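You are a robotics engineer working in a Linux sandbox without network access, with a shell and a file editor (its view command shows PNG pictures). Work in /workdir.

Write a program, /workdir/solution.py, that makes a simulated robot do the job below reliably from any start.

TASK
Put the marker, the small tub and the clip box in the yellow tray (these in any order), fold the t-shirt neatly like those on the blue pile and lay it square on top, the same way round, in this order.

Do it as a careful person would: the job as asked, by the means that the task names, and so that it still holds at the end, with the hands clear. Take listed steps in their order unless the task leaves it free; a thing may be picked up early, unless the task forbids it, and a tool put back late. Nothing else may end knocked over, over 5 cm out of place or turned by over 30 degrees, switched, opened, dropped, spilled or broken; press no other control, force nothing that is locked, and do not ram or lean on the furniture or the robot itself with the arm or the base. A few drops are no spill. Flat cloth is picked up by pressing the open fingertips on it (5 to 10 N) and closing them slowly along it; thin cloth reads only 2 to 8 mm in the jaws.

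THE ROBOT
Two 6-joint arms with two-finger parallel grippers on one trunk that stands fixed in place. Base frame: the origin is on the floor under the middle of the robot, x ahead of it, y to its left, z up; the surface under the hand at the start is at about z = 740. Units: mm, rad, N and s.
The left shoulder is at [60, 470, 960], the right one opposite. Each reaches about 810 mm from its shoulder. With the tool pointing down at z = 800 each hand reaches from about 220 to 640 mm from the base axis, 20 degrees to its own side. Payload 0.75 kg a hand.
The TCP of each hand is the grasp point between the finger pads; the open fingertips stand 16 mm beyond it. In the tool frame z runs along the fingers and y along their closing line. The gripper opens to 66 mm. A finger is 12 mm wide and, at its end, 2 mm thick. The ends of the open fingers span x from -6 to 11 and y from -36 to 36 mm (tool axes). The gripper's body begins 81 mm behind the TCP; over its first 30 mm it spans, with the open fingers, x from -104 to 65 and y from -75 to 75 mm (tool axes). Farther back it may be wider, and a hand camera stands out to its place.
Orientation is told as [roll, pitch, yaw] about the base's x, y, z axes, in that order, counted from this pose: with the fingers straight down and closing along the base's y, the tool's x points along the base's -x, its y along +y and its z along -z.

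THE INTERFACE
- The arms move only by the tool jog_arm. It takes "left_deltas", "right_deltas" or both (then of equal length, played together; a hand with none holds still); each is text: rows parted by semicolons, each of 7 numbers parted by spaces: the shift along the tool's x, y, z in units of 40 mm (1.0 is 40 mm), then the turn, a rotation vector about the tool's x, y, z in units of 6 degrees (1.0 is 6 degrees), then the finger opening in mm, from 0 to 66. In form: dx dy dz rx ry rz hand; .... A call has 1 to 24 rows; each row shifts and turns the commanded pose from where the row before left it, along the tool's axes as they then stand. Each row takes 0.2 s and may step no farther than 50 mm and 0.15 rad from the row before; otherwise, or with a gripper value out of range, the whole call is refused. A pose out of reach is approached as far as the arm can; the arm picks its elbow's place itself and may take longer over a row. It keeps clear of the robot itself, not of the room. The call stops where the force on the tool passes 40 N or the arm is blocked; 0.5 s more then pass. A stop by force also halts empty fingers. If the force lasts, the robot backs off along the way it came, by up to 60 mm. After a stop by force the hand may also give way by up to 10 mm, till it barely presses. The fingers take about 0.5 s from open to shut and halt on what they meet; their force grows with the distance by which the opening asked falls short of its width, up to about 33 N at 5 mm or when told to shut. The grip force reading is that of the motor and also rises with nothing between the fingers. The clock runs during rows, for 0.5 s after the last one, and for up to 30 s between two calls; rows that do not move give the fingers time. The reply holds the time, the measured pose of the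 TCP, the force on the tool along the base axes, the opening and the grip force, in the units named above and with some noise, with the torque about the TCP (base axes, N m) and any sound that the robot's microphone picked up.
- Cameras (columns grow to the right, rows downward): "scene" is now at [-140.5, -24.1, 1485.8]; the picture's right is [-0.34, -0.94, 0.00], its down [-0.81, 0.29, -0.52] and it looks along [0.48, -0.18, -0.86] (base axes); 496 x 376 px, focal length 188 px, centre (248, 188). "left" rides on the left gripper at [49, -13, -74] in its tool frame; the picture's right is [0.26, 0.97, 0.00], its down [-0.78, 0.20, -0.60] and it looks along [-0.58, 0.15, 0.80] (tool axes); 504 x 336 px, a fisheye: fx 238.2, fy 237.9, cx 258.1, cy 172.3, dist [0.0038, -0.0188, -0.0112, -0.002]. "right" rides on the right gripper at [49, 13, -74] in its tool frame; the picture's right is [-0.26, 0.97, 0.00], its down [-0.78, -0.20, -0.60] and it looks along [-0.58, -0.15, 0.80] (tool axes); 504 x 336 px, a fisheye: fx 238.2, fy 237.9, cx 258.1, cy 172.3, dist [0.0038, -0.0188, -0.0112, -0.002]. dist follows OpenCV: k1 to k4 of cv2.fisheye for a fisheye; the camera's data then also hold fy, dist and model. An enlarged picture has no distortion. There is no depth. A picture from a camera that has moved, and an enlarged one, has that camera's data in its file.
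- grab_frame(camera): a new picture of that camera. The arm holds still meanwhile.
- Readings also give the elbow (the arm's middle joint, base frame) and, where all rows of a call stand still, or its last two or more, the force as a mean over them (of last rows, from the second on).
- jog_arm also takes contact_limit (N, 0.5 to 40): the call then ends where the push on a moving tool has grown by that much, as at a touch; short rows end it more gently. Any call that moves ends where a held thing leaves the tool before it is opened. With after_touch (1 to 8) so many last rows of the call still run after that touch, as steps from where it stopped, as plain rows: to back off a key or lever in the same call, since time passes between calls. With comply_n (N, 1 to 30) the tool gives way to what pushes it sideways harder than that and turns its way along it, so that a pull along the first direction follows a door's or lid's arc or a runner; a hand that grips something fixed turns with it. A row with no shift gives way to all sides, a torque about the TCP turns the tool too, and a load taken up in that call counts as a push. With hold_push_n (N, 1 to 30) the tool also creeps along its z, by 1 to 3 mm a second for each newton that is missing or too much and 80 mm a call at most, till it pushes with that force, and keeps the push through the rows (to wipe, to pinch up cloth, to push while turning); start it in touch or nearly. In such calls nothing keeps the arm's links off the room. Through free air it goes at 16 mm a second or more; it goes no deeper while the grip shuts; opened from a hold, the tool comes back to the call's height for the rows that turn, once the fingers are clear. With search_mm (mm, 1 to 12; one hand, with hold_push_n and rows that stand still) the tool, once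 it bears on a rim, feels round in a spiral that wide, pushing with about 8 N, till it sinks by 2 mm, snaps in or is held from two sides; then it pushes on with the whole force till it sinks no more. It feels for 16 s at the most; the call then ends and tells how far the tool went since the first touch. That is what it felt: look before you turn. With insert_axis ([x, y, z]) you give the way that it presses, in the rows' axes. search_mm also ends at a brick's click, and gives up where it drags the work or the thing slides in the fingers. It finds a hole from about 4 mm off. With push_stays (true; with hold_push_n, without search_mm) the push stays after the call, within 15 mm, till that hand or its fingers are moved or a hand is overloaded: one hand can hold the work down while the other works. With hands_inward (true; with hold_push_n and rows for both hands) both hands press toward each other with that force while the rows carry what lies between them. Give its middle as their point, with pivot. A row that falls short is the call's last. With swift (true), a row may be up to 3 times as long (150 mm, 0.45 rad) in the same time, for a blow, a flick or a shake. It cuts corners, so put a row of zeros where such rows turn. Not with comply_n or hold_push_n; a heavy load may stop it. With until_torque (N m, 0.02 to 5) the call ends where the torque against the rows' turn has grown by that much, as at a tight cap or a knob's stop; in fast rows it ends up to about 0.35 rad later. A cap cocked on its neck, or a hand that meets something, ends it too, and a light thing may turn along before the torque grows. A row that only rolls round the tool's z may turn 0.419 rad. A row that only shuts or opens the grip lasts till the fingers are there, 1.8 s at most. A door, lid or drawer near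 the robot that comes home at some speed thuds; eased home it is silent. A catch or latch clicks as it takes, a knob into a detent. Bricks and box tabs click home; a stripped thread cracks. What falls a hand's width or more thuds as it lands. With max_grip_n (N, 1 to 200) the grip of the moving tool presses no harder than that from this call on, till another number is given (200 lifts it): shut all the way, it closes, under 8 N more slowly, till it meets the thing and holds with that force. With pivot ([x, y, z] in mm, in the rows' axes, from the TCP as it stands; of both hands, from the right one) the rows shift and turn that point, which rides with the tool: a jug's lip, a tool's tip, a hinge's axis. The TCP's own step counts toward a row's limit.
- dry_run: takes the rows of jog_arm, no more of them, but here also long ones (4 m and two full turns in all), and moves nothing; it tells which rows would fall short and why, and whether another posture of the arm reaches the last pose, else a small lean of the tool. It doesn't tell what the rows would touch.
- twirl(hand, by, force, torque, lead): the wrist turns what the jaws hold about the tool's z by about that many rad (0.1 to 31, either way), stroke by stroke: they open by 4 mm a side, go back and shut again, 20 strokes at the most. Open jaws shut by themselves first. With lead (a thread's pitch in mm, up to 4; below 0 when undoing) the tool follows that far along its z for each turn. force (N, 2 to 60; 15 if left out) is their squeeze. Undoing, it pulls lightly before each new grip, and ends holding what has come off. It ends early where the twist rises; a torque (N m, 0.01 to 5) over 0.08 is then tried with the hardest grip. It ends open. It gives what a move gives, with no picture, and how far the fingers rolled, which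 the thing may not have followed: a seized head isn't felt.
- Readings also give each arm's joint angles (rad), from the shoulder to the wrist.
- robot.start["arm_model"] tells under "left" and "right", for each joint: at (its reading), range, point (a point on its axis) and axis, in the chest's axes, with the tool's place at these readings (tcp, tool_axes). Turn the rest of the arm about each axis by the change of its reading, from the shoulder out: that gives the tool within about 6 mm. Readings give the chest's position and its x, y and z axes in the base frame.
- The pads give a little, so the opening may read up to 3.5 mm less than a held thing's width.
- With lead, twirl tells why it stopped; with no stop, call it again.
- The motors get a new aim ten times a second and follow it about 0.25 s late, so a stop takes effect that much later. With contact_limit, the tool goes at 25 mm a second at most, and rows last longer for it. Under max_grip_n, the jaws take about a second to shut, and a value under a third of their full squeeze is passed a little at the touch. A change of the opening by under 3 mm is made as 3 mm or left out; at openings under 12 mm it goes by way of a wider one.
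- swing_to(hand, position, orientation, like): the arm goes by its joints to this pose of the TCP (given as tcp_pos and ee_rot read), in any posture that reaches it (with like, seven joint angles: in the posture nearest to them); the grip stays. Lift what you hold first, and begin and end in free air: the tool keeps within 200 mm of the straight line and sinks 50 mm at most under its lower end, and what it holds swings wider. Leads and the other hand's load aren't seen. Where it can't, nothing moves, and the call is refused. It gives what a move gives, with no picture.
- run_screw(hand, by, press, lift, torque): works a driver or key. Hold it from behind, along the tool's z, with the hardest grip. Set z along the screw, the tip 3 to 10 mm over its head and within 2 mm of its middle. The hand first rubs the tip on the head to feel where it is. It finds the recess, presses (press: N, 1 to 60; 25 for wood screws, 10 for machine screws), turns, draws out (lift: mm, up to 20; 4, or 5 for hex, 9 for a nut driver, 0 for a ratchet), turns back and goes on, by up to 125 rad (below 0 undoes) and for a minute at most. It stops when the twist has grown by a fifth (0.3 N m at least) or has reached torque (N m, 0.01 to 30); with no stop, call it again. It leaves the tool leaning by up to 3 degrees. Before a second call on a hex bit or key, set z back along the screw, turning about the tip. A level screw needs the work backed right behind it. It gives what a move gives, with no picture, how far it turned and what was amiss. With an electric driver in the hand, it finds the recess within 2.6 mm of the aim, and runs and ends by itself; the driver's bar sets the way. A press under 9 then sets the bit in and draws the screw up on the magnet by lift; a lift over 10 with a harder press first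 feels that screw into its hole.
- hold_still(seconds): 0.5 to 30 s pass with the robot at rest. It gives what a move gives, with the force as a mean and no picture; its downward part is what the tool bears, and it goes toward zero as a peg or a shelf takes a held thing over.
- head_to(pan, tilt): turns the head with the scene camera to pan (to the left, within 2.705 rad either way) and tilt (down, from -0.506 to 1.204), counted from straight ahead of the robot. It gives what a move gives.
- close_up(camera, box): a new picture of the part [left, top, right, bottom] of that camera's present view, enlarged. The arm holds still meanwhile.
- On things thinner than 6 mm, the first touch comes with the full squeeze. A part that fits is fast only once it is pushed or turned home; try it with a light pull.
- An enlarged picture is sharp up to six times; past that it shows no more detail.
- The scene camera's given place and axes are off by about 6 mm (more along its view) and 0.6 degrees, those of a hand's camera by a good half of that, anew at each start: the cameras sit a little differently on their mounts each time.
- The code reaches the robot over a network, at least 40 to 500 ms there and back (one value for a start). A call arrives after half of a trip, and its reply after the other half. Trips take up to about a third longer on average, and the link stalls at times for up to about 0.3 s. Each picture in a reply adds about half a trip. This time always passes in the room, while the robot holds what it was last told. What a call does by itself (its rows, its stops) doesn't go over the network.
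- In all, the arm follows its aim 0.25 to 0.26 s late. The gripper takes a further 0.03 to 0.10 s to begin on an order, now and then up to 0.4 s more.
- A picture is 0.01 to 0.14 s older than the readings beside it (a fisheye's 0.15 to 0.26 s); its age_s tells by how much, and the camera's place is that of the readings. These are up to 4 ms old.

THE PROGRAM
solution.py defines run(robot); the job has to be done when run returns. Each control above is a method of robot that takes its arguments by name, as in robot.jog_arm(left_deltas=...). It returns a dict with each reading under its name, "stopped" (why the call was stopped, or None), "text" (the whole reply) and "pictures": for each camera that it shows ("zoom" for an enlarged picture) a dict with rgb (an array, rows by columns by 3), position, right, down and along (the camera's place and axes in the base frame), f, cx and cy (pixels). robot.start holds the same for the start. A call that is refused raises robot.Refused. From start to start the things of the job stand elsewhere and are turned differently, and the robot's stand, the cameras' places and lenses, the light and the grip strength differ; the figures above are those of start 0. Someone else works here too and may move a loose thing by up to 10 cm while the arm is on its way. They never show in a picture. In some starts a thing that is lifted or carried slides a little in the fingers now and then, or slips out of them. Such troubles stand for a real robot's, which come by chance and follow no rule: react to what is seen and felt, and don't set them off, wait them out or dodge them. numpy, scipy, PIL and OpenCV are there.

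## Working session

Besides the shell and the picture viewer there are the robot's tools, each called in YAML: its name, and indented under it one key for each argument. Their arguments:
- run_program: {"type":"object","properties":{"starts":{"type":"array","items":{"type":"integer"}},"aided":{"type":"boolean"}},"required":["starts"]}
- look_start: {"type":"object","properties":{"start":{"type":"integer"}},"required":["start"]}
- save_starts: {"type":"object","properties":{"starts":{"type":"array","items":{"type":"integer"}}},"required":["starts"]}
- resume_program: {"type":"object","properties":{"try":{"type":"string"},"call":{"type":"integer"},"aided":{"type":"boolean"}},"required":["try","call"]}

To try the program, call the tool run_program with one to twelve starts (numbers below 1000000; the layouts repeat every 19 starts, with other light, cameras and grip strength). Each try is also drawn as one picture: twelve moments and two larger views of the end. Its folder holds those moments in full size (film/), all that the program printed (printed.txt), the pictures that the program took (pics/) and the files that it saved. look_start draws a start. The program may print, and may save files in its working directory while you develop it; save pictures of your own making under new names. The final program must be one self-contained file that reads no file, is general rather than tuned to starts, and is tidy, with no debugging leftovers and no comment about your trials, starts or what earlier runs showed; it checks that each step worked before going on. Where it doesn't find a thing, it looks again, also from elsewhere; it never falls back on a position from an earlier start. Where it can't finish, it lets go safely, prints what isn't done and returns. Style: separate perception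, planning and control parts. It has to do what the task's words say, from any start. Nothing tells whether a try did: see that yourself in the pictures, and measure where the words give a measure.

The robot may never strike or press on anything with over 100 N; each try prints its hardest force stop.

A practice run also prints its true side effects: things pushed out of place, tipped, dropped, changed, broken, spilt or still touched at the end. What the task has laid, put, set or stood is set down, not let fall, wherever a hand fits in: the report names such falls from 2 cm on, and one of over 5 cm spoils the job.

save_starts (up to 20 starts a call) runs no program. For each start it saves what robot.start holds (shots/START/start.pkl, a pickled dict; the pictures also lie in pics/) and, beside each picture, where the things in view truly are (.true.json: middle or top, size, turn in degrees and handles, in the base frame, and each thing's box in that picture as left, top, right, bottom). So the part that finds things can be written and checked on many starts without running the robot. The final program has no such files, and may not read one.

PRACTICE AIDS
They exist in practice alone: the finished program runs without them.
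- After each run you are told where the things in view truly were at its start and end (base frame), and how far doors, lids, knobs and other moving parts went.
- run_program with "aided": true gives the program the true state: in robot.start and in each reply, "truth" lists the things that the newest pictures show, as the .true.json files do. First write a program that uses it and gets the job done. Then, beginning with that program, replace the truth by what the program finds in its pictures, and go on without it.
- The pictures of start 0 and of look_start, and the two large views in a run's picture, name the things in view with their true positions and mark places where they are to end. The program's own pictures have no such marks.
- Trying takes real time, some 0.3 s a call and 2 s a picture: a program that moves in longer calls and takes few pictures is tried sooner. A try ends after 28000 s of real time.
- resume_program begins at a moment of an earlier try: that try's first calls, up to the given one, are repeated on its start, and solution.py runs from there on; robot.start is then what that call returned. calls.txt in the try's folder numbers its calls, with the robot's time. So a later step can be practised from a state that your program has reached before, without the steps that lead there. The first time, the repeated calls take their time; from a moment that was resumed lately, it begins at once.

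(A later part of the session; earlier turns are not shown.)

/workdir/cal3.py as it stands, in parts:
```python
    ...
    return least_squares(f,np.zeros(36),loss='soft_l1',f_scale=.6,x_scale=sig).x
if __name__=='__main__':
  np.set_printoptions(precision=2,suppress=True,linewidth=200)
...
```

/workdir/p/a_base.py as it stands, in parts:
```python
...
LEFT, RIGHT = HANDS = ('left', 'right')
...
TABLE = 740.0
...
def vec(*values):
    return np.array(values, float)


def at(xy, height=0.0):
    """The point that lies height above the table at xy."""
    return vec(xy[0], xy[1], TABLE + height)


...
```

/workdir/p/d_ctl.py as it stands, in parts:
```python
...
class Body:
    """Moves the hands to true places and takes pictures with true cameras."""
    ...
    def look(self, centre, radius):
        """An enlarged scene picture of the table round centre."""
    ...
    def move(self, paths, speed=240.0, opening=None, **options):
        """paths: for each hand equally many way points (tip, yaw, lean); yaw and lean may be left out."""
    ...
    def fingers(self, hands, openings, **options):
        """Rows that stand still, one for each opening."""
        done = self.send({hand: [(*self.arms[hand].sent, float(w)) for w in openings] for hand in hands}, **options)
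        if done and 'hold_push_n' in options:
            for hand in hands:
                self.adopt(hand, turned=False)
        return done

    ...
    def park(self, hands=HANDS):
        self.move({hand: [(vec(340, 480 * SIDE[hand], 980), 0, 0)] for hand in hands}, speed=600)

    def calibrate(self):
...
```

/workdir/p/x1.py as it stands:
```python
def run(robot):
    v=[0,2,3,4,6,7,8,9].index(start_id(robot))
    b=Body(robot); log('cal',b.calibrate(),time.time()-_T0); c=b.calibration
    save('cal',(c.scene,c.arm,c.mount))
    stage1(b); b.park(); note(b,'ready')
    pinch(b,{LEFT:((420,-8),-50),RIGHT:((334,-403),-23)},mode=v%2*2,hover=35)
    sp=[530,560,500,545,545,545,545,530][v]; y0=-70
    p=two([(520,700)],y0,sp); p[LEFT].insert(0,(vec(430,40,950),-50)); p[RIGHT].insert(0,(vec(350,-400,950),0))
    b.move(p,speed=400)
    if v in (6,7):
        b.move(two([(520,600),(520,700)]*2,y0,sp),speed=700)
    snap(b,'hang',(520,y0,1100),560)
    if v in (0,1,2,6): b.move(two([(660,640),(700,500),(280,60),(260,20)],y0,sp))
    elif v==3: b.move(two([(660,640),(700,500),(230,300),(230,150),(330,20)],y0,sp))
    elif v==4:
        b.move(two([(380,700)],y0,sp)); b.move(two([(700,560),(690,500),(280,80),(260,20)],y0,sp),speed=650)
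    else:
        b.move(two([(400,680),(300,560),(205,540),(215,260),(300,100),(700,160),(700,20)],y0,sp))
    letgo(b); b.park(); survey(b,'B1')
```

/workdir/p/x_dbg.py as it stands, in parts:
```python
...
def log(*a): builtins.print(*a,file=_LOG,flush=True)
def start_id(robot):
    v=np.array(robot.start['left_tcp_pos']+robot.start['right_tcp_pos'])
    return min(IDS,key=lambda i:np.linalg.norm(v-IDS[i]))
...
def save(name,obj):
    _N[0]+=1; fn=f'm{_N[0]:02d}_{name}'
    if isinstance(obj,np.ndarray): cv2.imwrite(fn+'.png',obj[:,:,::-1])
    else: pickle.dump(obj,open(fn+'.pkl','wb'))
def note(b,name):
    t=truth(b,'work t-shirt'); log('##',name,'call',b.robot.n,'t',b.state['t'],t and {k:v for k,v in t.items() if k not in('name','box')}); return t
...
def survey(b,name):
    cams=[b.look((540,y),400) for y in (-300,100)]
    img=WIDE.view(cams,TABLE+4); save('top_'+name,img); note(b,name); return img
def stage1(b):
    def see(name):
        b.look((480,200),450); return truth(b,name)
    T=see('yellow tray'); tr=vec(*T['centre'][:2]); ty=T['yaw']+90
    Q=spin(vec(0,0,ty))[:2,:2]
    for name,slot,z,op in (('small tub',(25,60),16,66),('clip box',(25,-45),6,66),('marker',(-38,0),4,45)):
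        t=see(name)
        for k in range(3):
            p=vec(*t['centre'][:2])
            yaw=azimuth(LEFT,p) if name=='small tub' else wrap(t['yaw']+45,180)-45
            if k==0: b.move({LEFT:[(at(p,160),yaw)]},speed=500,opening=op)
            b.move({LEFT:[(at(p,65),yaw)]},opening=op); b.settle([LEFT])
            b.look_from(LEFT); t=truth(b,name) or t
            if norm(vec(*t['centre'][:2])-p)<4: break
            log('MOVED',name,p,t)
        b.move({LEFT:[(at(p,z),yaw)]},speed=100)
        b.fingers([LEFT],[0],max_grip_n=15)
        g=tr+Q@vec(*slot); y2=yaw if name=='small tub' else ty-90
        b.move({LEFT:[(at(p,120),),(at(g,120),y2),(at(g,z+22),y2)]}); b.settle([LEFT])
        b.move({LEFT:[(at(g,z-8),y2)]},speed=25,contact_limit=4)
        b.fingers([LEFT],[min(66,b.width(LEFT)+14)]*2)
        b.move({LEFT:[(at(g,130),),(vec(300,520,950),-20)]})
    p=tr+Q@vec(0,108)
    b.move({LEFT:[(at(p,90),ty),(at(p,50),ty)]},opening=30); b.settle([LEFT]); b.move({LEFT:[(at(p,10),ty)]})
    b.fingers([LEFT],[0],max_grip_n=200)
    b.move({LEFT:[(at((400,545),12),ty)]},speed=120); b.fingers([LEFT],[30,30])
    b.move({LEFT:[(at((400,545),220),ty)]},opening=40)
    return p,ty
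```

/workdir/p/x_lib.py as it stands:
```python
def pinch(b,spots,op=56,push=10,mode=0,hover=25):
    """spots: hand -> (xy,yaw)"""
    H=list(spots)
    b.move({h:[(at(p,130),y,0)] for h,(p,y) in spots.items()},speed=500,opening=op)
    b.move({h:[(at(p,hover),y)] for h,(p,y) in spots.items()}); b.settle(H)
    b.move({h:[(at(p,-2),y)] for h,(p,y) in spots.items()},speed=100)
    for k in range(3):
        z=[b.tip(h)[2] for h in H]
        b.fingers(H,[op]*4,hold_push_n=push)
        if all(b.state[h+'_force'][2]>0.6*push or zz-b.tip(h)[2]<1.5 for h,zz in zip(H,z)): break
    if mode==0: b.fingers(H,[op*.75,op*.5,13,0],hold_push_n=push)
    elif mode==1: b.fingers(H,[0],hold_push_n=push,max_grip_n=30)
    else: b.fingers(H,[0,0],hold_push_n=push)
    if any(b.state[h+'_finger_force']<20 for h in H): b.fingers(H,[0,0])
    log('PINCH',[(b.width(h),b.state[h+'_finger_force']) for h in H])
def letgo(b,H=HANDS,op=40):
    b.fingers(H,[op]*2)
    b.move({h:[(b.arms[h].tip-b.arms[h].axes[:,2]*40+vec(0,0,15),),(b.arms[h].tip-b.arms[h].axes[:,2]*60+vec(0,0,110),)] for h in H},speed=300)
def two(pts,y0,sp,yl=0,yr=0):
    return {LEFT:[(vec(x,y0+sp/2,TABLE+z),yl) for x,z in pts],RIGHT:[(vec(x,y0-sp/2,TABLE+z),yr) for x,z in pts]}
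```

run_program:
  starts: [0,2,3,4,6,7,8,9]
  aided: true

```text
start 0: the program ran to its end; ended at 144 s after 103 calls; force stops 0; side effects: none; picture: runs/011_start0/film.png
truly, at the start (base frame, mm): marker middle [644.0, 165.0, 750.0], turned -50.0 degrees; yellow tray top [347.0, 167.0, 744.0], turned -89.0 degrees; small tub middle [491.0, 227.0, 763.0], turned -79.0 degrees; clip box middle [515.0, 84.0, 754.0], turned -105.0 degrees; work t-shirt middle [543.0, -171.0, 757.0], its own corners (two of the hem, then the upper outer ends) [[769.0, -450.0, 742.0], [291.0, -436.0, 742.0], [457.0, 14.0, 743.0], [637.0, -1.0, 741.0]], the middle of its top edge [566.0, -48.0, 776.0], 49% lying open; yellow tray middle [347.0, 167.0, 755.0], turned -89.0 degrees
truly, at the end (base frame, mm): marker middle [370.0, 422.0, 754.0], turned -87.0 degrees; yellow tray top [407.0, 418.0, 744.0], turned -88.0 degrees; small tub middle [440.0, 470.0, 767.0], turned -80.0 degrees; clip box middle [434.0, 376.0, 758.0], turned -87.0 degrees; work t-shirt middle [494.0, -44.0, 749.0], its own corners (two of the hem, then the upper outer ends) [[690.0, -385.0, 742.0], [263.0, -350.0, 743.0], [262.0, 215.0, 741.0], [715.0, 54.0, 741.0]], the middle of its top edge [520.0, 169.0, 742.0], 75% lying open; yellow tray middle [407.0, 418.0, 755.0], turned -88.0 degrees; folded blue t-shirt middle [508.0, -749.0, 769.0], turned -95.0 degrees; folded blue t-shirt middle [525.0, -752.0, 749.0], turned -97.0 degrees

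start 2: the program ran to its end; ended at 136 s after 101 calls; force stops 0; side effects: none; picture: runs/011_start2/film.png
truly, at the start (base frame, mm): marker middle [660.0, 170.0, 750.0], turned -77.0 degrees; yellow tray top [356.0, 161.0, 744.0], turned -94.0 degrees; small tub middle [513.0, 242.0, 763.0], turned -73.0 degrees; clip box middle [518.0, 136.0, 754.0], turned -93.0 degrees; work t-shirt middle [543.0, -171.0, 757.0], its own corners (two of the hem, then the upper outer ends) [[769.0, -450.0, 742.0], [291.0, -436.0, 742.0], [457.0, 14.0, 743.0], [637.0, -1.0, 741.0]], the middle of its top edge [566.0, -48.0, 776.0], 49% lying open; yellow tray middle [356.0, 161.0, 755.0], turned -94.0 degrees
truly, at the end (base frame, mm): marker middle [349.0, 433.0, 754.0], turned -93.0 degrees; yellow tray top [387.0, 430.0, 744.0], turned -93.0 degrees; small tub middle [422.0, 470.0, 767.0], turned -71.0 degrees; clip box middle [408.0, 383.0, 758.0], turned -93.0 degrees; work t-shirt middle [500.0, -86.0, 748.0], its own corners (two of the hem, then the upper outer ends) [[670.0, -426.0, 742.0], [242.0, -365.0, 740.0], [238.0, 95.0, 701.0], [711.0, 29.0, 741.0]], the middle of its top edge [570.0, 143.0, 742.0], 75% lying open; yellow tray middle [387.0, 430.0, 755.0], turned -93.0 degrees; folded blue t-shirt middle [550.0, -740.0, 769.0], turned -91.0 degrees; folded blue t-shirt middle [567.0, -739.0, 749.0], turned -94.0 degrees

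start 3: the program ran to its end; ended at 131 s after 100 calls; force stops 0; side effects: none; picture: runs/011_start3/film.png
truly, at the start (base frame, mm): marker middle [569.0, 117.0, 750.0], turned -92.0 degrees; yellow tray top [346.0, 233.0, 744.0], turned -90.0 degrees; small tub middle [494.0, 239.0, 763.0], turned -80.0 degrees; clip box middle [497.0, 126.0, 754.0], turned -131.0 degrees; work t-shirt middle [543.0, -171.0, 757.0], its own corners (two of the hem, then the upper outer ends) [[769.0, -450.0, 742.0], [291.0, -436.0, 742.0], [457.0, 14.0, 743.0], [637.0, -1.0, 741.0]], the middle of its top edge [566.0, -48.0, 776.0], 49% lying open; yellow tray middle [346.0, 233.0, 755.0], turned -90.0 degrees
truly, at the end (base frame, mm): marker middle [362.0, 426.0, 754.0], turned -90.0 degrees; yellow tray top [402.0, 429.0, 744.0], turned -90.0 degrees; small tub middle [434.0, 481.0, 767.0], turned -78.0 degrees; clip box middle [425.0, 386.0, 758.0], turned -89.0 degrees; work t-shirt middle [492.0, -46.0, 748.0], its own corners (two of the hem, then the upper outer ends) [[690.0, -386.0, 742.0], [241.0, -331.0, 740.0], [246.0, 181.0, 725.0], [650.0, 53.0, 741.0]], the middle of its top edge [570.0, 171.0, 744.0], 75% lying open; yellow tray middle [402.0, 429.0, 755.0], turned -90.0 degrees; folded blue t-shirt middle [594.0, -725.0, 769.0], turned -80.0 degrees; folded blue t-shirt middle [608.0, -709.0, 749.0], turned -83.0 degrees

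start 4: the program ran to its end; ended at 149 s after 101 calls; force stops 0; side effects: none; picture: runs/011_start4/film.png
truly, at the start (base frame, mm): marker middle [609.0, 145.0, 750.0], turned -73.0 degrees; yellow tray top [362.0, 210.0, 744.0], turned -90.0 degrees; small tub middle [504.0, 238.0, 763.0], turned -73.0 degrees; clip box middle [497.0, 127.0, 754.0], turned -101.0 degrees; work t-shirt middle [543.0, -171.0, 757.0], its own corners (two of the hem, then the upper outer ends) [[769.0, -449.0, 742.0], [292.0, -436.0, 742.0], [457.0, 14.0, 743.0], [637.0, 0.0, 741.0]], the middle of its top edge [566.0, -48.0, 776.0], 49% lying open; yellow tray middle [362.0, 210.0, 755.0], turned -90.0 degrees
truly, at the end (base frame, mm): marker middle [355.0, 429.0, 754.0], turned -90.0 degrees; yellow tray top [397.0, 432.0, 744.0], turned -89.0 degrees; small tub middle [425.0, 474.0, 767.0], turned -67.0 degrees; clip box middle [421.0, 389.0, 758.0], turned -90.0 degrees; work t-shirt middle [366.0, -55.0, 751.0], its own corners (two of the hem, then the upper outer ends) [[482.0, -400.0, 742.0], [306.0, -353.0, 751.0], [329.0, 167.0, 749.0], [602.0, 39.0, 741.0]], the middle of its top edge [336.0, 159.0, 742.0], 49% lying open; yellow tray middle [397.0, 432.0, 755.0], turned -89.0 degrees; folded blue t-shirt middle [556.0, -735.0, 769.0], turned -82.0 degrees; folded blue t-shirt middle [570.0, -721.0, 749.0], turned -84.0 degrees

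start 6: the program ran to its end; ended at 128 s after 102 calls; force stops 0; side effects: none; picture: runs/011_start6/film.png
truly, at the start (base frame, mm): marker middle [624.0, 192.0, 750.0], turned -71.0 degrees; yellow tray top [365.0, 190.0, 744.0], turned -90.0 degrees; small tub middle [505.0, 253.0, 763.0], turned -78.0 degrees; clip box middle [510.0, 139.0, 754.0], turned -102.0 degrees; work t-shirt middle [543.0, -171.0, 757.0], its own corners (two of the hem, then the upper outer ends) [[769.0, -450.0, 742.0], [291.0, -436.0, 742.0], [457.0, 14.0, 743.0], [637.0, -1.0, 741.0]], the middle of its top edge [566.0, -48.0, 776.0], 49% lying open; yellow tray middle [365.0, 190.0, 755.0], turned -90.0 degrees
truly, at the end (base frame, mm): marker middle [360.0, 425.0, 754.0], turned -89.0 degrees; yellow tray top [401.0, 426.0, 744.0], turned -90.0 degrees; small tub middle [433.0, 472.0, 767.0], turned -79.0 degrees; clip box middle [425.0, 379.0, 758.0], turned -89.0 degrees; work t-shirt middle [485.0, -63.0, 747.0], its own corners (two of the hem, then the upper outer ends) [[711.0, -418.0, 742.0], [237.0, -361.0, 722.0], [258.0, 185.0, 747.0], [501.0, 11.0, 745.0]], the middle of its top edge [587.0, 172.0, 742.0], 78% lying open; yellow tray middle [401.0, 426.0, 755.0], turned -90.0 degrees; folded blue t-shirt middle [595.0, -760.0, 769.0], turned -77.0 degrees; folded blue t-shirt middle [607.0, -748.0, 749.0], turned -80.0 degrees

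start 7: the program ran to its end; ended at 131 s after 99 calls; force stops 0; side effects: none; picture: runs/011_start7/film.png
truly, at the start (base frame, mm): marker middle [575.0, 169.0, 750.0], turned -88.0 degrees; yellow tray top [344.0, 221.0, 744.0], turned -91.0 degrees; small tub middle [502.0, 232.0, 763.0], turned -48.0 degrees; clip box middle [497.0, 105.0, 754.0], turned -74.0 degrees; work t-shirt middle [543.0, -171.0, 757.0], its own corners (two of the hem, then the upper outer ends) [[769.0, -450.0, 742.0], [291.0, -436.0, 742.0], [457.0, 14.0, 743.0], [637.0, -1.0, 741.0]], the middle of its top edge [566.0, -48.0, 776.0], 49% lying open; yellow tray middle [344.0, 221.0, 755.0], turned -91.0 degrees
truly, at the end (base frame, mm): marker middle [357.0, 418.0, 754.0], turned -91.0 degrees; yellow tray top [399.0, 423.0, 744.0], turned -91.0 degrees; small tub middle [433.0, 472.0, 767.0], turned -47.0 degrees; clip box middle [419.0, 376.0, 758.0], turned -91.0 degrees; work t-shirt middle [499.0, -70.0, 739.0], its own corners (two of the hem, then the upper outer ends) [[359.0, -463.0, 742.0], [701.0, -348.0, 746.0], [706.0, 200.0, 755.0], [228.0, 1.0, 607.0]], the middle of its top edge [422.0, 209.0, 742.0], 81% lying open; yellow tray middle [399.0, 423.0, 755.0], turned -91.0 degrees; folded blue t-shirt middle [534.0, -762.0, 769.0], turned -97.0 degrees; folded blue t-shirt middle [550.0, -763.0, 749.0], turned -100.0 degrees

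start 8: the program ran to its end; ended at 125 s after 99 calls; force stops 0; side effects: none; picture: runs/011_start8/film.png
truly, at the start (base frame, mm): marker middle [607.0, 118.0, 750.0], turned -75.0 degrees; yellow tray top [351.0, 147.0, 744.0], turned -90.0 degrees; small tub middle [510.0, 242.0, 763.0], turned -72.0 degrees; clip box middle [497.0, 83.0, 754.0], turned -129.0 degrees; work t-shirt middle [543.0, -171.0, 757.0], its own corners (two of the hem, then the upper outer ends) [[769.0, -450.0, 742.0], [291.0, -436.0, 742.0], [457.0, 14.0, 743.0], [637.0, -1.0, 741.0]], the middle of its top edge [566.0, -48.0, 776.0], 49% lying open; yellow tray middle [351.0, 147.0, 755.0], turned -90.0 degrees
truly, at the end (base frame, mm): marker middle [358.0, 426.0, 754.0], turned -89.0 degrees; yellow tray top [400.0, 426.0, 744.0], turned -90.0 degrees; small tub middle [432.0, 480.0, 767.0], turned -72.0 degrees; clip box middle [423.0, 385.0, 758.0], turned -88.0 degrees; work t-shirt middle [500.0, -71.0, 748.0], its own corners (two of the hem, then the upper outer ends) [[658.0, -389.0, 742.0], [258.0, -362.0, 741.0], [236.0, 149.0, 720.0], [737.0, 15.0, 741.0]], the middle of its top edge [592.0, 138.0, 747.0], 75% lying open; yellow tray middle [400.0, 426.0, 755.0], turned -90.0 degrees

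start 9: the program ran to its end; ended at 149 s after 109 calls; force stops 0; side effects: none; picture: runs/011_start9/film.png
truly, at the start (base frame, mm): marker middle [611.0, 139.0, 750.0], turned -60.0 degrees; yellow tray top [363.0, 180.0, 744.0], turned -95.0 degrees; small tub middle [508.0, 205.0, 763.0], turned -96.0 degrees; clip box middle [517.0, 125.0, 754.0], turned -87.0 degrees; work t-shirt middle [543.0, -171.0, 757.0], its own corners (two of the hem, then the upper outer ends) [[769.0, -450.0, 742.0], [291.0, -436.0, 742.0], [457.0, 14.0, 743.0], [637.0, -1.0, 741.0]], the middle of its top edge [566.0, -48.0, 776.0], 49% lying open; yellow tray middle [363.0, 180.0, 755.0], turned -95.0 degrees
truly, at the end (base frame, mm): marker middle [351.0, 436.0, 754.0], turned -96.0 degrees; yellow tray top [389.0, 430.0, 744.0], turned -96.0 degrees; small tub middle [429.0, 472.0, 767.0], turned -98.0 degrees; clip box middle [410.0, 385.0, 758.0], turned -96.0 degrees; work t-shirt middle [505.0, -65.0, 740.0], its own corners (two of the hem, then the upper outer ends) [[364.0, -459.0, 747.0], [679.0, -343.0, 745.0], [720.0, 192.0, 750.0], [227.0, 16.0, 615.0]], the middle of its top edge [432.0, 219.0, 742.0], 81% lying open; yellow tray middle [389.0, 430.0, 755.0], turned -96.0 degrees; folded blue t-shirt middle [527.0, -719.0, 769.0], turned -107.0 degrees; folded blue t-shirt middle [542.0, -711.0, 749.0], turned -110.0 degrees
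```

```bash
cd /workdir && python3 ms.py 011 top_B1 3 && python3 ms.py 011 hang 4 tmp/b.png; for s in 0 2 3 4 6 7 8 9; do grep -h PINCH $(find runs/011_start$s -name log.txt); done;  grep -A30 '## ready' $(find runs/011_start7 -name log.txt) | cut -c1-220
```

```text
PINCH [(5.1, 22.3), (4.0, 10.6)]
PINCH [(4.5, 23.9), (3.4, 33.1)]
PINCH [(4.4, 33.4), (5.4, 8.1)]
PINCH [(8.4, 4.0), (3.4, 32.9)]
PINCH [(4.2, 29.8), (4.2, 6.9)]
PINCH [(4.5, 27.7), (3.5, 28.0)]
PINCH [(4.3, 33.0), (3.6, 33.0)]
PINCH [(6.7, 3.3), (3.6, 33.4)]
## ready call 83 t 98.6 {'centre': [543.0, -171.0, 757.0], 'corners': [[378.0, -31.0, 749.0], [291.0, -436.0, 742.0], [769.0, -450.0, 742.0], [664.0, 1.0, 742.0]], 'top_z': 820.0, 'own_corners': [[769.0, -450.0, 742.0], 
  #84 t=100.5 r=91 n=6 {'swift': True} L[422.  -9. 880.] e[ 2. -1. 10.] a[ 1. -0.  0.] F[-7.  9. -1.] w55.6 R[ 334. -406.  871.] e[-0. -3.  1.] a[-0.  1.  0.] F[2. 0. 2.] w56.0 
  #85 t=101.7 r=92 n=3 {} L[423. -10. 788.] e[ 3. -2. 13.] a[ 0. -1. -1.] F[-1.  2.  2.] w55.6 R[ 332. -405.  774.] e[-2. -2. -1.] a[-0.  1.  0.] F[1. 1. 1.] w56.0 
  #86 t=102.5 r=94 n=1 {} L[419.  -8. 770.] e[-1.  0. -5.] a[ 0.  0. -0.] F[ 3. -5.  1.] w55.6 
  #87 t=103.4 r=99 n=1 {} L[419.  -6. 768.] e[-1.  2. -7.] a[ 0.  0. -0.] F[ 4. -5. -0.] w55.6 R[ 333. -404.  772.] e[-1. -1. -3.] a[-0.  0. -0.] F[ 1. -1.  2.] w56.0 
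  #88 t=104.4 r=106 n=2 {} L[421.  -9. 745.] e[ 1. -1.  7.] a[-0.  0.  0.] F[-4.  4.  2.] w55.6 R[ 333. -403.  743.] e[-1.  0.  5.] a[-0. -0.  0.] F[-8. -2. 21.] w55.6 
  #89 t=105.8 r=118 n=4 {'hold_push_n': 10} L[424. -12. 744.] e[ 4. -4.  6.] a[-1. -0.  0.] F[-7.  9. 11.] w55.6 R[ 333. -403.  743.] e[-1.  0.  5.] a[-0. -0. -0.] F[-4. -1.  9.] w56.0 
  #90 t=108.5 r=153 n=2 {'hold_push_n': 10} L[425. -16. 744.] e[ 1. -3. -0.] a[-1. -1.  0.] F[-3.  4. 13.] w4.5 R[ 335. -403.  743.] e[ 2.  0. -0.] a[-0. -0.  0.] F[-3.  1. 13.] w3.5 
PINCH [(4.5, 27.7), (3.5, 28.0)]
  #91 t=111.5 r=197 n=10 {'swift': True} L[ 511.  200. 1399.] e[ -9.  -3. -41.] a[ 0.  3. -2.] F[  5. -13.   4.] w4.2 R[ 533. -320. 1425.] e[ 13.  22. -15.] a[-0.  3.  2.] F[-3.  8. -7.] w3.1 
## hang call 92 t 111.5 {'centre': [536.0, -49.0, 1176.0], 'corners': [[509.0, 227.0, 1393.0], [563.0, -418.0, 1010.0], [579.0, -412.0, 1023.0], [539.0, 236.0, 1266.0]], 'top_z': 1444.0, 'own_corners': [[576.0, -414.0, 1
  #94 t=121.2 r=298 n=40 {} L[690. 198. 752.] e[-10.  -5.  -8.] a[-1.  1.  0.] F[-9.  1.  2.] w3.8 R[ 697. -334.  757.] e[-3.  9. -3.] a[0. 0. 0.] F[-3.  3.  3.] w3.1 
  #95 t=127.6 r=344 n=2 {} L[689. 196. 752.] e[-11.  -7.  -8.] a[-1.  1.  0.] F[-0. -0. -1.] w39.9 R[ 695. -334.  751.] e[-5.  9. -9.] a[0. 1. 1.] F[4. 1. 1.] w40.2 
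  #96 t=128.9 r=352 n=3 {'swift': True} L[659. 211. 881.] e[ -8.   8. -39.] a[0. 2. 1.] F[ 9. -4. -1.] w39.9 R[ 681. -343.  896.] e[ -0.  -0. -31.] a[-1.  3. -0.] F[11.  2. -0.] w40.2 
  #97 t=130.6 r=354 n=5 {'swift': True} L[333. 483. 951.] e[ -7.   3. -29.] a[-1.  0.  0.] F[ 3. -0. -0.] w39.9 R[ 348. -479.  970.] e[  8.   1. -10.] a[-0.  1. -0.] F[4. 0. 0.] w40.2 
## B1 call 99 t 130.6 {'centre': [499.0, -70.0, 739.0], 'corners': [[242.0, 131.0, 738.0], [359.0, -463.0, 742.0], [747.0, -375.0, 742.0], [737.0, 190.0, 764.0]], 'top_z': 770.0, 'own_corners': [[359.0, -463.0, 742.0], [
```

View /workdir/tmp/a.png

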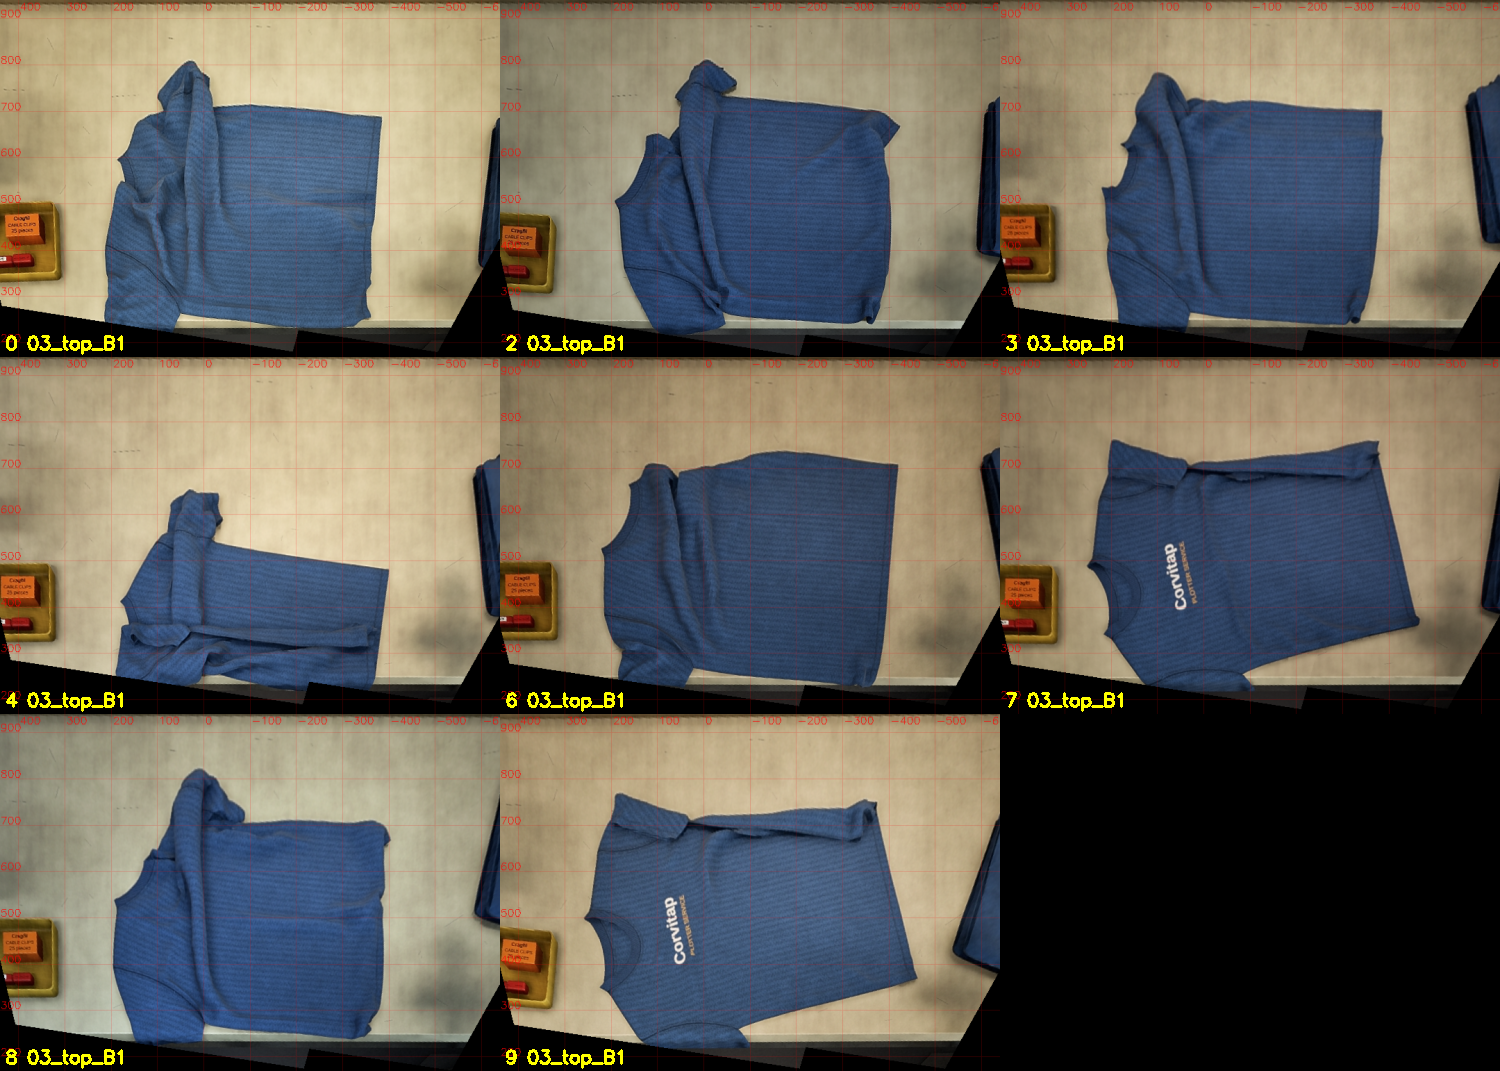

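View /workdir/tmp/b.png

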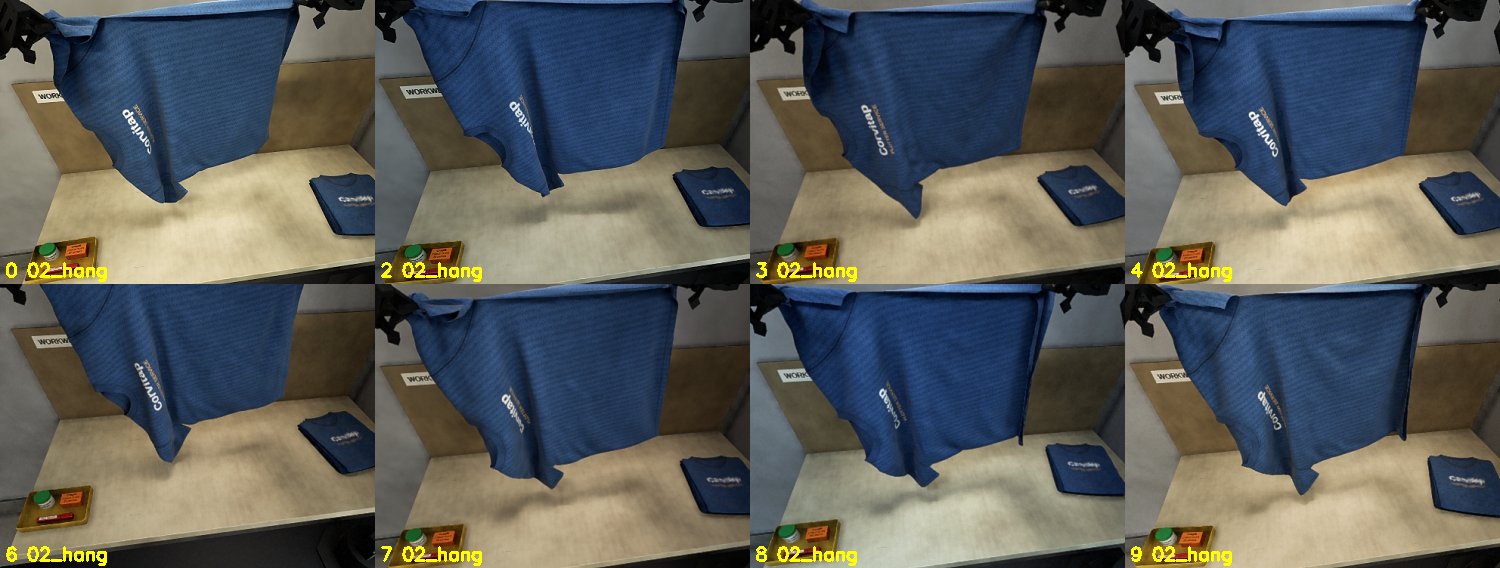

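```bash
cd /workdir && cat > big.py <<'E'
import sys,glob,cv2,numpy as np
# big.py out scale file... : top views with 50 mm grid
def big(f,s=2,X=940,Y=440,step=1.5):
    im=cv2.imread(f); im=(255*(im/255.)**.75).astype(np.uint8); im=cv2.resize(im,None,fx=s,fy=s,interpolation=cv2.INTER_CUBIC); o=im.copy()
    for x in range(200,X,50): r=int((X-x)/step*s+s/2); cv2.line(o,(0,r),(9999,r),(0,0,255),1); x%100 or cv2.putText(im,str(x),(0,r-2),0,.5,(0,0,255),1)
    for y in range(-1000,Y,50): r=int((Y-y)/step*s+s/2); cv2.line(o,(r,0),(r,9999),(0,0,255),1); y%100 or cv2.putText(im,str(y),(r+2,14),0,.5,(0,0,255),1)
    return cv2.addWeighted(o,.2,im,.8,0)
if __name__=='__main__':
    cv2.imwrite('tmp/a.png',big(glob.glob(f'runs/{sys.argv[1]}/**/m??_*{sys.argv[2]}.png',recursive=True)[0]))
E
python3 big.py 011_start9 top_B1
```

```text
(no output)
```

View /workdir/tmp/a.png

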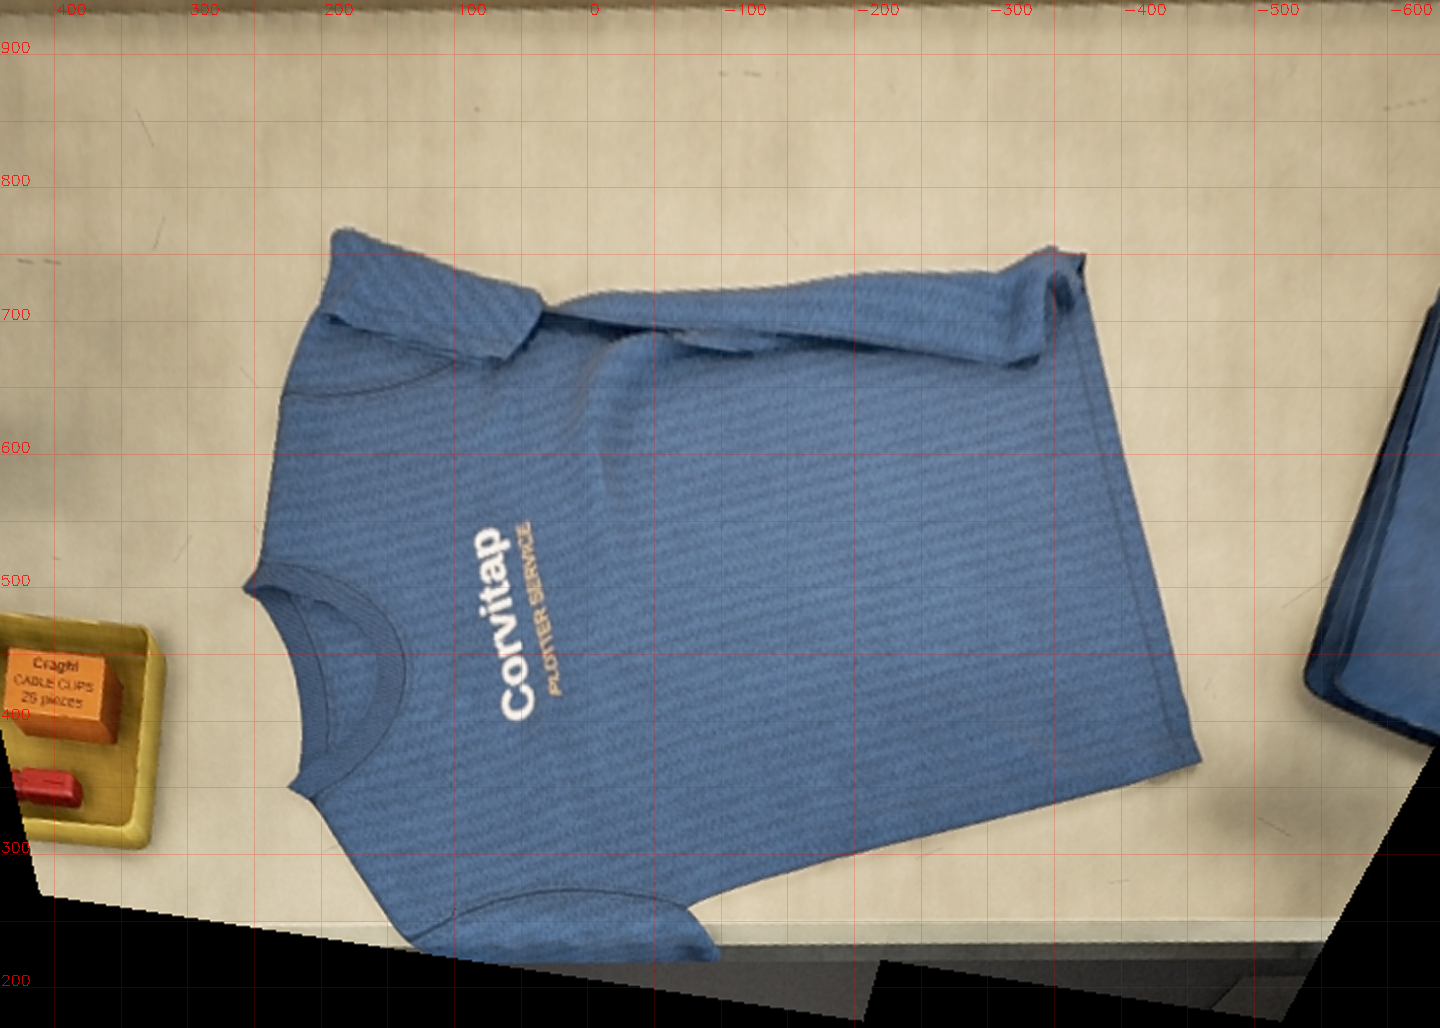

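```bash
cd /workdir && python3 - <<'E'
s=open('p/x_dbg.py').read()
s=s.replace("""    b.move({LEFT:[(at((400,545),12),ty)]},speed=120); b.fingers([LEFT],[30,30])
    b.move({LEFT:[(at((400,545),220),ty)]},opening=40)""","""    b.move({LEFT:[(at((420,545),12),ty)]},speed=120); b.fingers([LEFT],[30,30])
    b.move({LEFT:[(at((420,545),220),ty)]},opening=40)""")
s=s.replace("""    cams=[b.look((540,y),400) for y in (-300,100)]""","""    cams=[b.look((500,y),420) for y in (-300,120)]""")
open('p/x_dbg.py','w').write(s)
open('p/x1.py','w').write('''def pair(rows):
    return {LEFT:[(vec(r[0],r[1],TABLE+r[2]),0) for r in rows],RIGHT:[(vec(r[3],r[4],TABLE+r[5]),0) for r in rows]}
def run(robot):
    v=[0,2,3,4,6,7].index(start_id(robot))
    b=Body(robot); log('cal',b.calibrate(),time.time()-_T0); c=b.calibration
    save('cal',(c.scene,c.arm,c.mount))
    stage1(b); b.park(); note(b,'ready')
    pinch(b,{LEFT:((420,-8),-50),RIGHT:((334,-403),-23)},mode=2,hover=35)
    sp=535; y0=-70
    p=two([(480,680)] if v<4 else [(400,620)],y0,sp); p[LEFT].insert(0,(vec(430,40,950),-50)); p[RIGHT].insert(0,(vec(350,-400,950),0))
    b.move(p,speed=400)
    b.move(two([(300,560),(205,540),(215,260),(300,100)],y0,sp),speed=240 if v%2 else 350)
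    end=[(760,200,230,660,-325,160),(780,200,280,660,-320,160),(760,200,330,700,-330,130)][v%3]
    b.move(pair([end]),speed=240 if v%2 else 350)
    survey(b,'pulled')
    b.move(pair([(end[0]-40,end[1],30,end[3],end[4],30)]))
    letgo(b); b.park(); survey(b,'B1')
''')
E
./mk.sh a_base.py b_see.py c_plan.py d_ctl.py x_dbg.py x_lib.py x1.py; python3 mock.py 0 2 3 4 6 7 2>&1 | tail -12
```

```text
0 ok 96
2 ok 103
3 ok 95
4 ok 98
6 ok 93
7 ok 97
```

run_program:
  starts: [0,2,3,4,6,7]
  aided: true

```text
start 0: the program ran to its end; ended at 139 s after 103 calls; force stops 0; side effects: none; picture: runs/012_start0/film.png
truly, at the start (base frame, mm): marker middle [644.0, 165.0, 750.0], turned -50.0 degrees; yellow tray top [347.0, 167.0, 744.0], turned -89.0 degrees; small tub middle [491.0, 227.0, 763.0], turned -79.0 degrees; clip box middle [515.0, 84.0, 754.0], turned -105.0 degrees; work t-shirt middle [543.0, -171.0, 757.0], its own corners (two of the hem, then the upper outer ends) [[769.0, -450.0, 742.0], [291.0, -436.0, 742.0], [457.0, 14.0, 743.0], [637.0, -1.0, 741.0]], the middle of its top edge [566.0, -48.0, 776.0], 49% lying open; yellow tray middle [347.0, 167.0, 755.0], turned -89.0 degrees
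truly, at the end (base frame, mm): marker middle [383.0, 428.0, 754.0], turned -89.0 degrees; yellow tray top [420.0, 430.0, 744.0], turned -89.0 degrees; small tub middle [447.0, 476.0, 767.0], turned -78.0 degrees; clip box middle [448.0, 386.0, 758.0], turned -89.0 degrees; work t-shirt middle [558.0, -22.0, 747.0], its own corners (two of the hem, then the upper outer ends) [[360.0, -380.0, 742.0], [654.0, -343.0, 755.0], [738.0, 181.0, 755.0], [227.0, 141.0, 717.0]], the middle of its top edge [576.0, 263.0, 742.0], 76% lying open; yellow tray middle [420.0, 430.0, 755.0], turned -89.0 degrees; folded blue t-shirt middle [508.0, -749.0, 769.0], turned -95.0 degrees; folded blue t-shirt middle [525.0, -752.0, 749.0], turned -97.0 degrees

start 2: the program ran to its end; ended at 150 s after 104 calls; force stops 0; side effects: none; picture: runs/012_start2/film.png
truly, at the start (base frame, mm): marker middle [660.0, 170.0, 750.0], turned -77.0 degrees; yellow tray top [356.0, 161.0, 744.0], turned -94.0 degrees; small tub middle [513.0, 242.0, 763.0], turned -73.0 degrees; clip box middle [518.0, 136.0, 754.0], turned -93.0 degrees; work t-shirt middle [543.0, -171.0, 757.0], its own corners (two of the hem, then the upper outer ends) [[769.0, -450.0, 742.0], [291.0, -436.0, 742.0], [457.0, 14.0, 743.0], [637.0, -1.0, 741.0]], the middle of its top edge [566.0, -48.0, 776.0], 49% lying open; yellow tray middle [356.0, 161.0, 755.0], turned -94.0 degrees
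truly, at the end (base frame, mm): marker middle [370.0, 433.0, 754.0], turned -94.0 degrees; yellow tray top [409.0, 428.0, 744.0], turned -95.0 degrees; small tub middle [443.0, 471.0, 767.0], turned -73.0 degrees; clip box middle [429.0, 382.0, 758.0], turned -94.0 degrees; work t-shirt middle [574.0, -1.0, 747.0], its own corners (two of the hem, then the upper outer ends) [[372.0, -327.0, 764.0], [637.0, -324.0, 757.0], [749.0, 175.0, 761.0], [249.0, 190.0, 741.0]], the middle of its top edge [620.0, 281.0, 742.0], 76% lying open; yellow tray middle [409.0, 428.0, 755.0], turned -95.0 degrees; folded blue t-shirt middle [550.0, -740.0, 769.0], turned -91.0 degrees; folded blue t-shirt middle [567.0, -739.0, 749.0], turned -94.0 degrees

start 3: the program ran to its end; ended at 126 s after 101 calls; force stops 0; side effects: none; picture: runs/012_start3/film.png
truly, at the start (base frame, mm): marker middle [569.0, 117.0, 750.0], turned -92.0 degrees; yellow tray top [346.0, 233.0, 744.0], turned -90.0 degrees; small tub middle [494.0, 239.0, 763.0], turned -80.0 degrees; clip box middle [497.0, 126.0, 754.0], turned -131.0 degrees; work t-shirt middle [543.0, -171.0, 757.0], its own corners (two of the hem, then the upper outer ends) [[769.0, -450.0, 742.0], [291.0, -436.0, 742.0], [457.0, 14.0, 743.0], [637.0, -1.0, 741.0]], the middle of its top edge [566.0, -48.0, 776.0], 49% lying open; yellow tray middle [346.0, 233.0, 755.0], turned -90.0 degrees
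truly, at the end (base frame, mm): marker middle [382.0, 430.0, 754.0], turned -90.0 degrees; yellow tray top [423.0, 431.0, 744.0], turned -90.0 degrees; small tub middle [455.0, 485.0, 767.0], turned -81.0 degrees; clip box middle [445.0, 388.0, 758.0], turned -90.0 degrees; work t-shirt middle [617.0, 10.0, 749.0], its own corners (two of the hem, then the upper outer ends) [[390.0, -297.0, 742.0], [700.0, -323.0, 745.0], [718.0, 204.0, 766.0], [314.0, 184.0, 743.0]], the middle of its top edge [688.0, 267.0, 742.0], 66% lying open; yellow tray middle [423.0, 431.0, 755.0], turned -90.0 degrees; folded blue t-shirt middle [594.0, -725.0, 769.0], turned -80.0 degrees; folded blue t-shirt middle [608.0, -709.0, 749.0], turned -83.0 degrees

start 4: the program ran to its end; ended at 155 s after 104 calls; force stops 0; side effects: none; picture: runs/012_start4/film.png
truly, at the start (base frame, mm): marker middle [609.0, 145.0, 750.0], turned -73.0 degrees; yellow tray top [362.0, 210.0, 744.0], turned -90.0 degrees; small tub middle [504.0, 238.0, 763.0], turned -73.0 degrees; clip box middle [497.0, 127.0, 754.0], turned -101.0 degrees; work t-shirt middle [543.0, -171.0, 757.0], its own corners (two of the hem, then the upper outer ends) [[769.0, -449.0, 742.0], [292.0, -436.0, 742.0], [457.0, 14.0, 743.0], [637.0, 0.0, 741.0]], the middle of its top edge [566.0, -48.0, 776.0], 49% lying open; yellow tray middle [362.0, 210.0, 755.0], turned -90.0 degrees
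truly, at the end (base frame, mm): marker middle [376.0, 428.0, 754.0], turned -91.0 degrees; yellow tray top [419.0, 428.0, 744.0], turned -90.0 degrees; small tub middle [451.0, 472.0, 767.0], turned -72.0 degrees; clip box middle [442.0, 384.0, 758.0], turned -91.0 degrees; work t-shirt middle [534.0, -20.0, 745.0], its own corners (two of the hem, then the upper outer ends) [[352.0, -390.0, 742.0], [666.0, -328.0, 757.0], [713.0, 198.0, 759.0], [226.0, 111.0, 673.0]], the middle of its top edge [524.0, 264.0, 742.0], 78% lying open; yellow tray middle [419.0, 428.0, 755.0], turned -90.0 degrees; folded blue t-shirt middle [556.0, -735.0, 769.0], turned -82.0 degrees; folded blue t-shirt middle [570.0, -721.0, 749.0], turned -84.0 degrees

start 6: the program ran to its end; ended at 131 s after 103 calls; force stops 0; side effects: none; picture: runs/012_start6/film.png
truly, at the start (base frame, mm): marker middle [624.0, 192.0, 750.0], turned -71.0 degrees; yellow tray top [365.0, 190.0, 744.0], turned -90.0 degrees; small tub middle [505.0, 253.0, 763.0], turned -78.0 degrees; clip box middle [510.0, 139.0, 754.0], turned -102.0 degrees; work t-shirt middle [543.0, -171.0, 757.0], its own corners (two of the hem, then the upper outer ends) [[769.0, -450.0, 742.0], [291.0, -436.0, 742.0], [457.0, 14.0, 743.0], [637.0, -1.0, 741.0]], the middle of its top edge [566.0, -48.0, 776.0], 49% lying open; yellow tray middle [365.0, 190.0, 755.0], turned -90.0 degrees
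truly, at the end (base frame, mm): marker middle [376.0, 425.0, 754.0], turned -89.0 degrees; yellow tray top [418.0, 425.0, 744.0], turned -90.0 degrees; small tub middle [451.0, 471.0, 767.0], turned -79.0 degrees; clip box middle [444.0, 377.0, 758.0], turned -89.0 degrees; work t-shirt middle [592.0, 3.0, 748.0], its own corners (two of the hem, then the upper outer ends) [[374.0, -333.0, 742.0], [654.0, -318.0, 762.0], [733.0, 208.0, 766.0], [277.0, 194.0, 742.0]], the middle of its top edge [650.0, 278.0, 742.0], 72% lying open; yellow tray middle [418.0, 425.0, 755.0], turned -90.0 degrees; folded blue t-shirt middle [595.0, -760.0, 769.0], turned -77.0 degrees; folded blue t-shirt middle [607.0, -748.0, 749.0], turned -80.0 degrees

start 7: the program ran to its end; ended at 131 s after 101 calls; force stops 0; side effects: none; picture: runs/012_start7/film.png
truly, at the start (base frame, mm): marker middle [575.0, 169.0, 750.0], turned -88.0 degrees; yellow tray top [344.0, 221.0, 744.0], turned -91.0 degrees; small tub middle [502.0, 232.0, 763.0], turned -48.0 degrees; clip box middle [497.0, 105.0, 754.0], turned -74.0 degrees; work t-shirt middle [543.0, -171.0, 757.0], its own corners (two of the hem, then the upper outer ends) [[769.0, -450.0, 742.0], [291.0, -436.0, 742.0], [457.0, 14.0, 743.0], [637.0, -1.0, 741.0]], the middle of its top edge [566.0, -48.0, 776.0], 49% lying open; yellow tray middle [344.0, 221.0, 755.0], turned -91.0 degrees
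truly, at the end (base frame, mm): marker middle [377.0, 423.0, 754.0], turned -92.0 degrees; yellow tray top [417.0, 423.0, 744.0], turned -91.0 degrees; small tub middle [455.0, 468.0, 767.0], turned -48.0 degrees; clip box middle [438.0, 378.0, 758.0], turned -91.0 degrees; work t-shirt middle [582.0, 4.0, 748.0], its own corners (two of the hem, then the upper outer ends) [[360.0, -309.0, 743.0], [690.0, -325.0, 746.0], [724.0, 190.0, 758.0], [258.0, 175.0, 741.0]], the middle of its top edge [627.0, 271.0, 742.0], 72% lying open; yellow tray middle [417.0, 423.0, 755.0], turned -91.0 degrees; folded blue t-shirt middle [534.0, -762.0, 769.0], turned -97.0 degrees; folded blue t-shirt middle [550.0, -763.0, 749.0], turned -100.0 degrees
```

```bash
cd /workdir && python3 ms.py 012 top_ 4; for s in 0 2 3 4 6 7; do grep -h -e PINCH -e '## B1' $(find runs/012_start$s -name log.txt) | cut -c1-60; done
```

```text
PINCH [(4.4, 33.1), (3.2, 32.9)]
## B1 call 103 t 138.2 {'centre': [558.0, -22.0, 747.0], 'co
PINCH [(8.1, 4.1), (3.4, 33.1)]
## B1 call 104 t 149.4 {'centre': [574.0, -1.0, 747.0], 'cor
PINCH [(5.8, 6.4), (3.7, 19.6)]
## B1 call 101 t 125.8 {'centre': [617.0, 10.0, 749.0], 'cor
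PINCH [(5.0, 5.5), (3.1, 33.0)]
## B1 call 104 t 153.8 {'centre': [534.0, -20.0, 745.0], 'co
PINCH [(4.8, 20.1), (3.2, 29.7)]
## B1 call 103 t 130.2 {'centre': [592.0, 3.0, 748.0], 'corn
PINCH [(3.8, 21.8), (4.2, 7.1)]
## B1 call 101 t 130.8 {'centre': [582.0, 4.0, 748.0], 'corn
```

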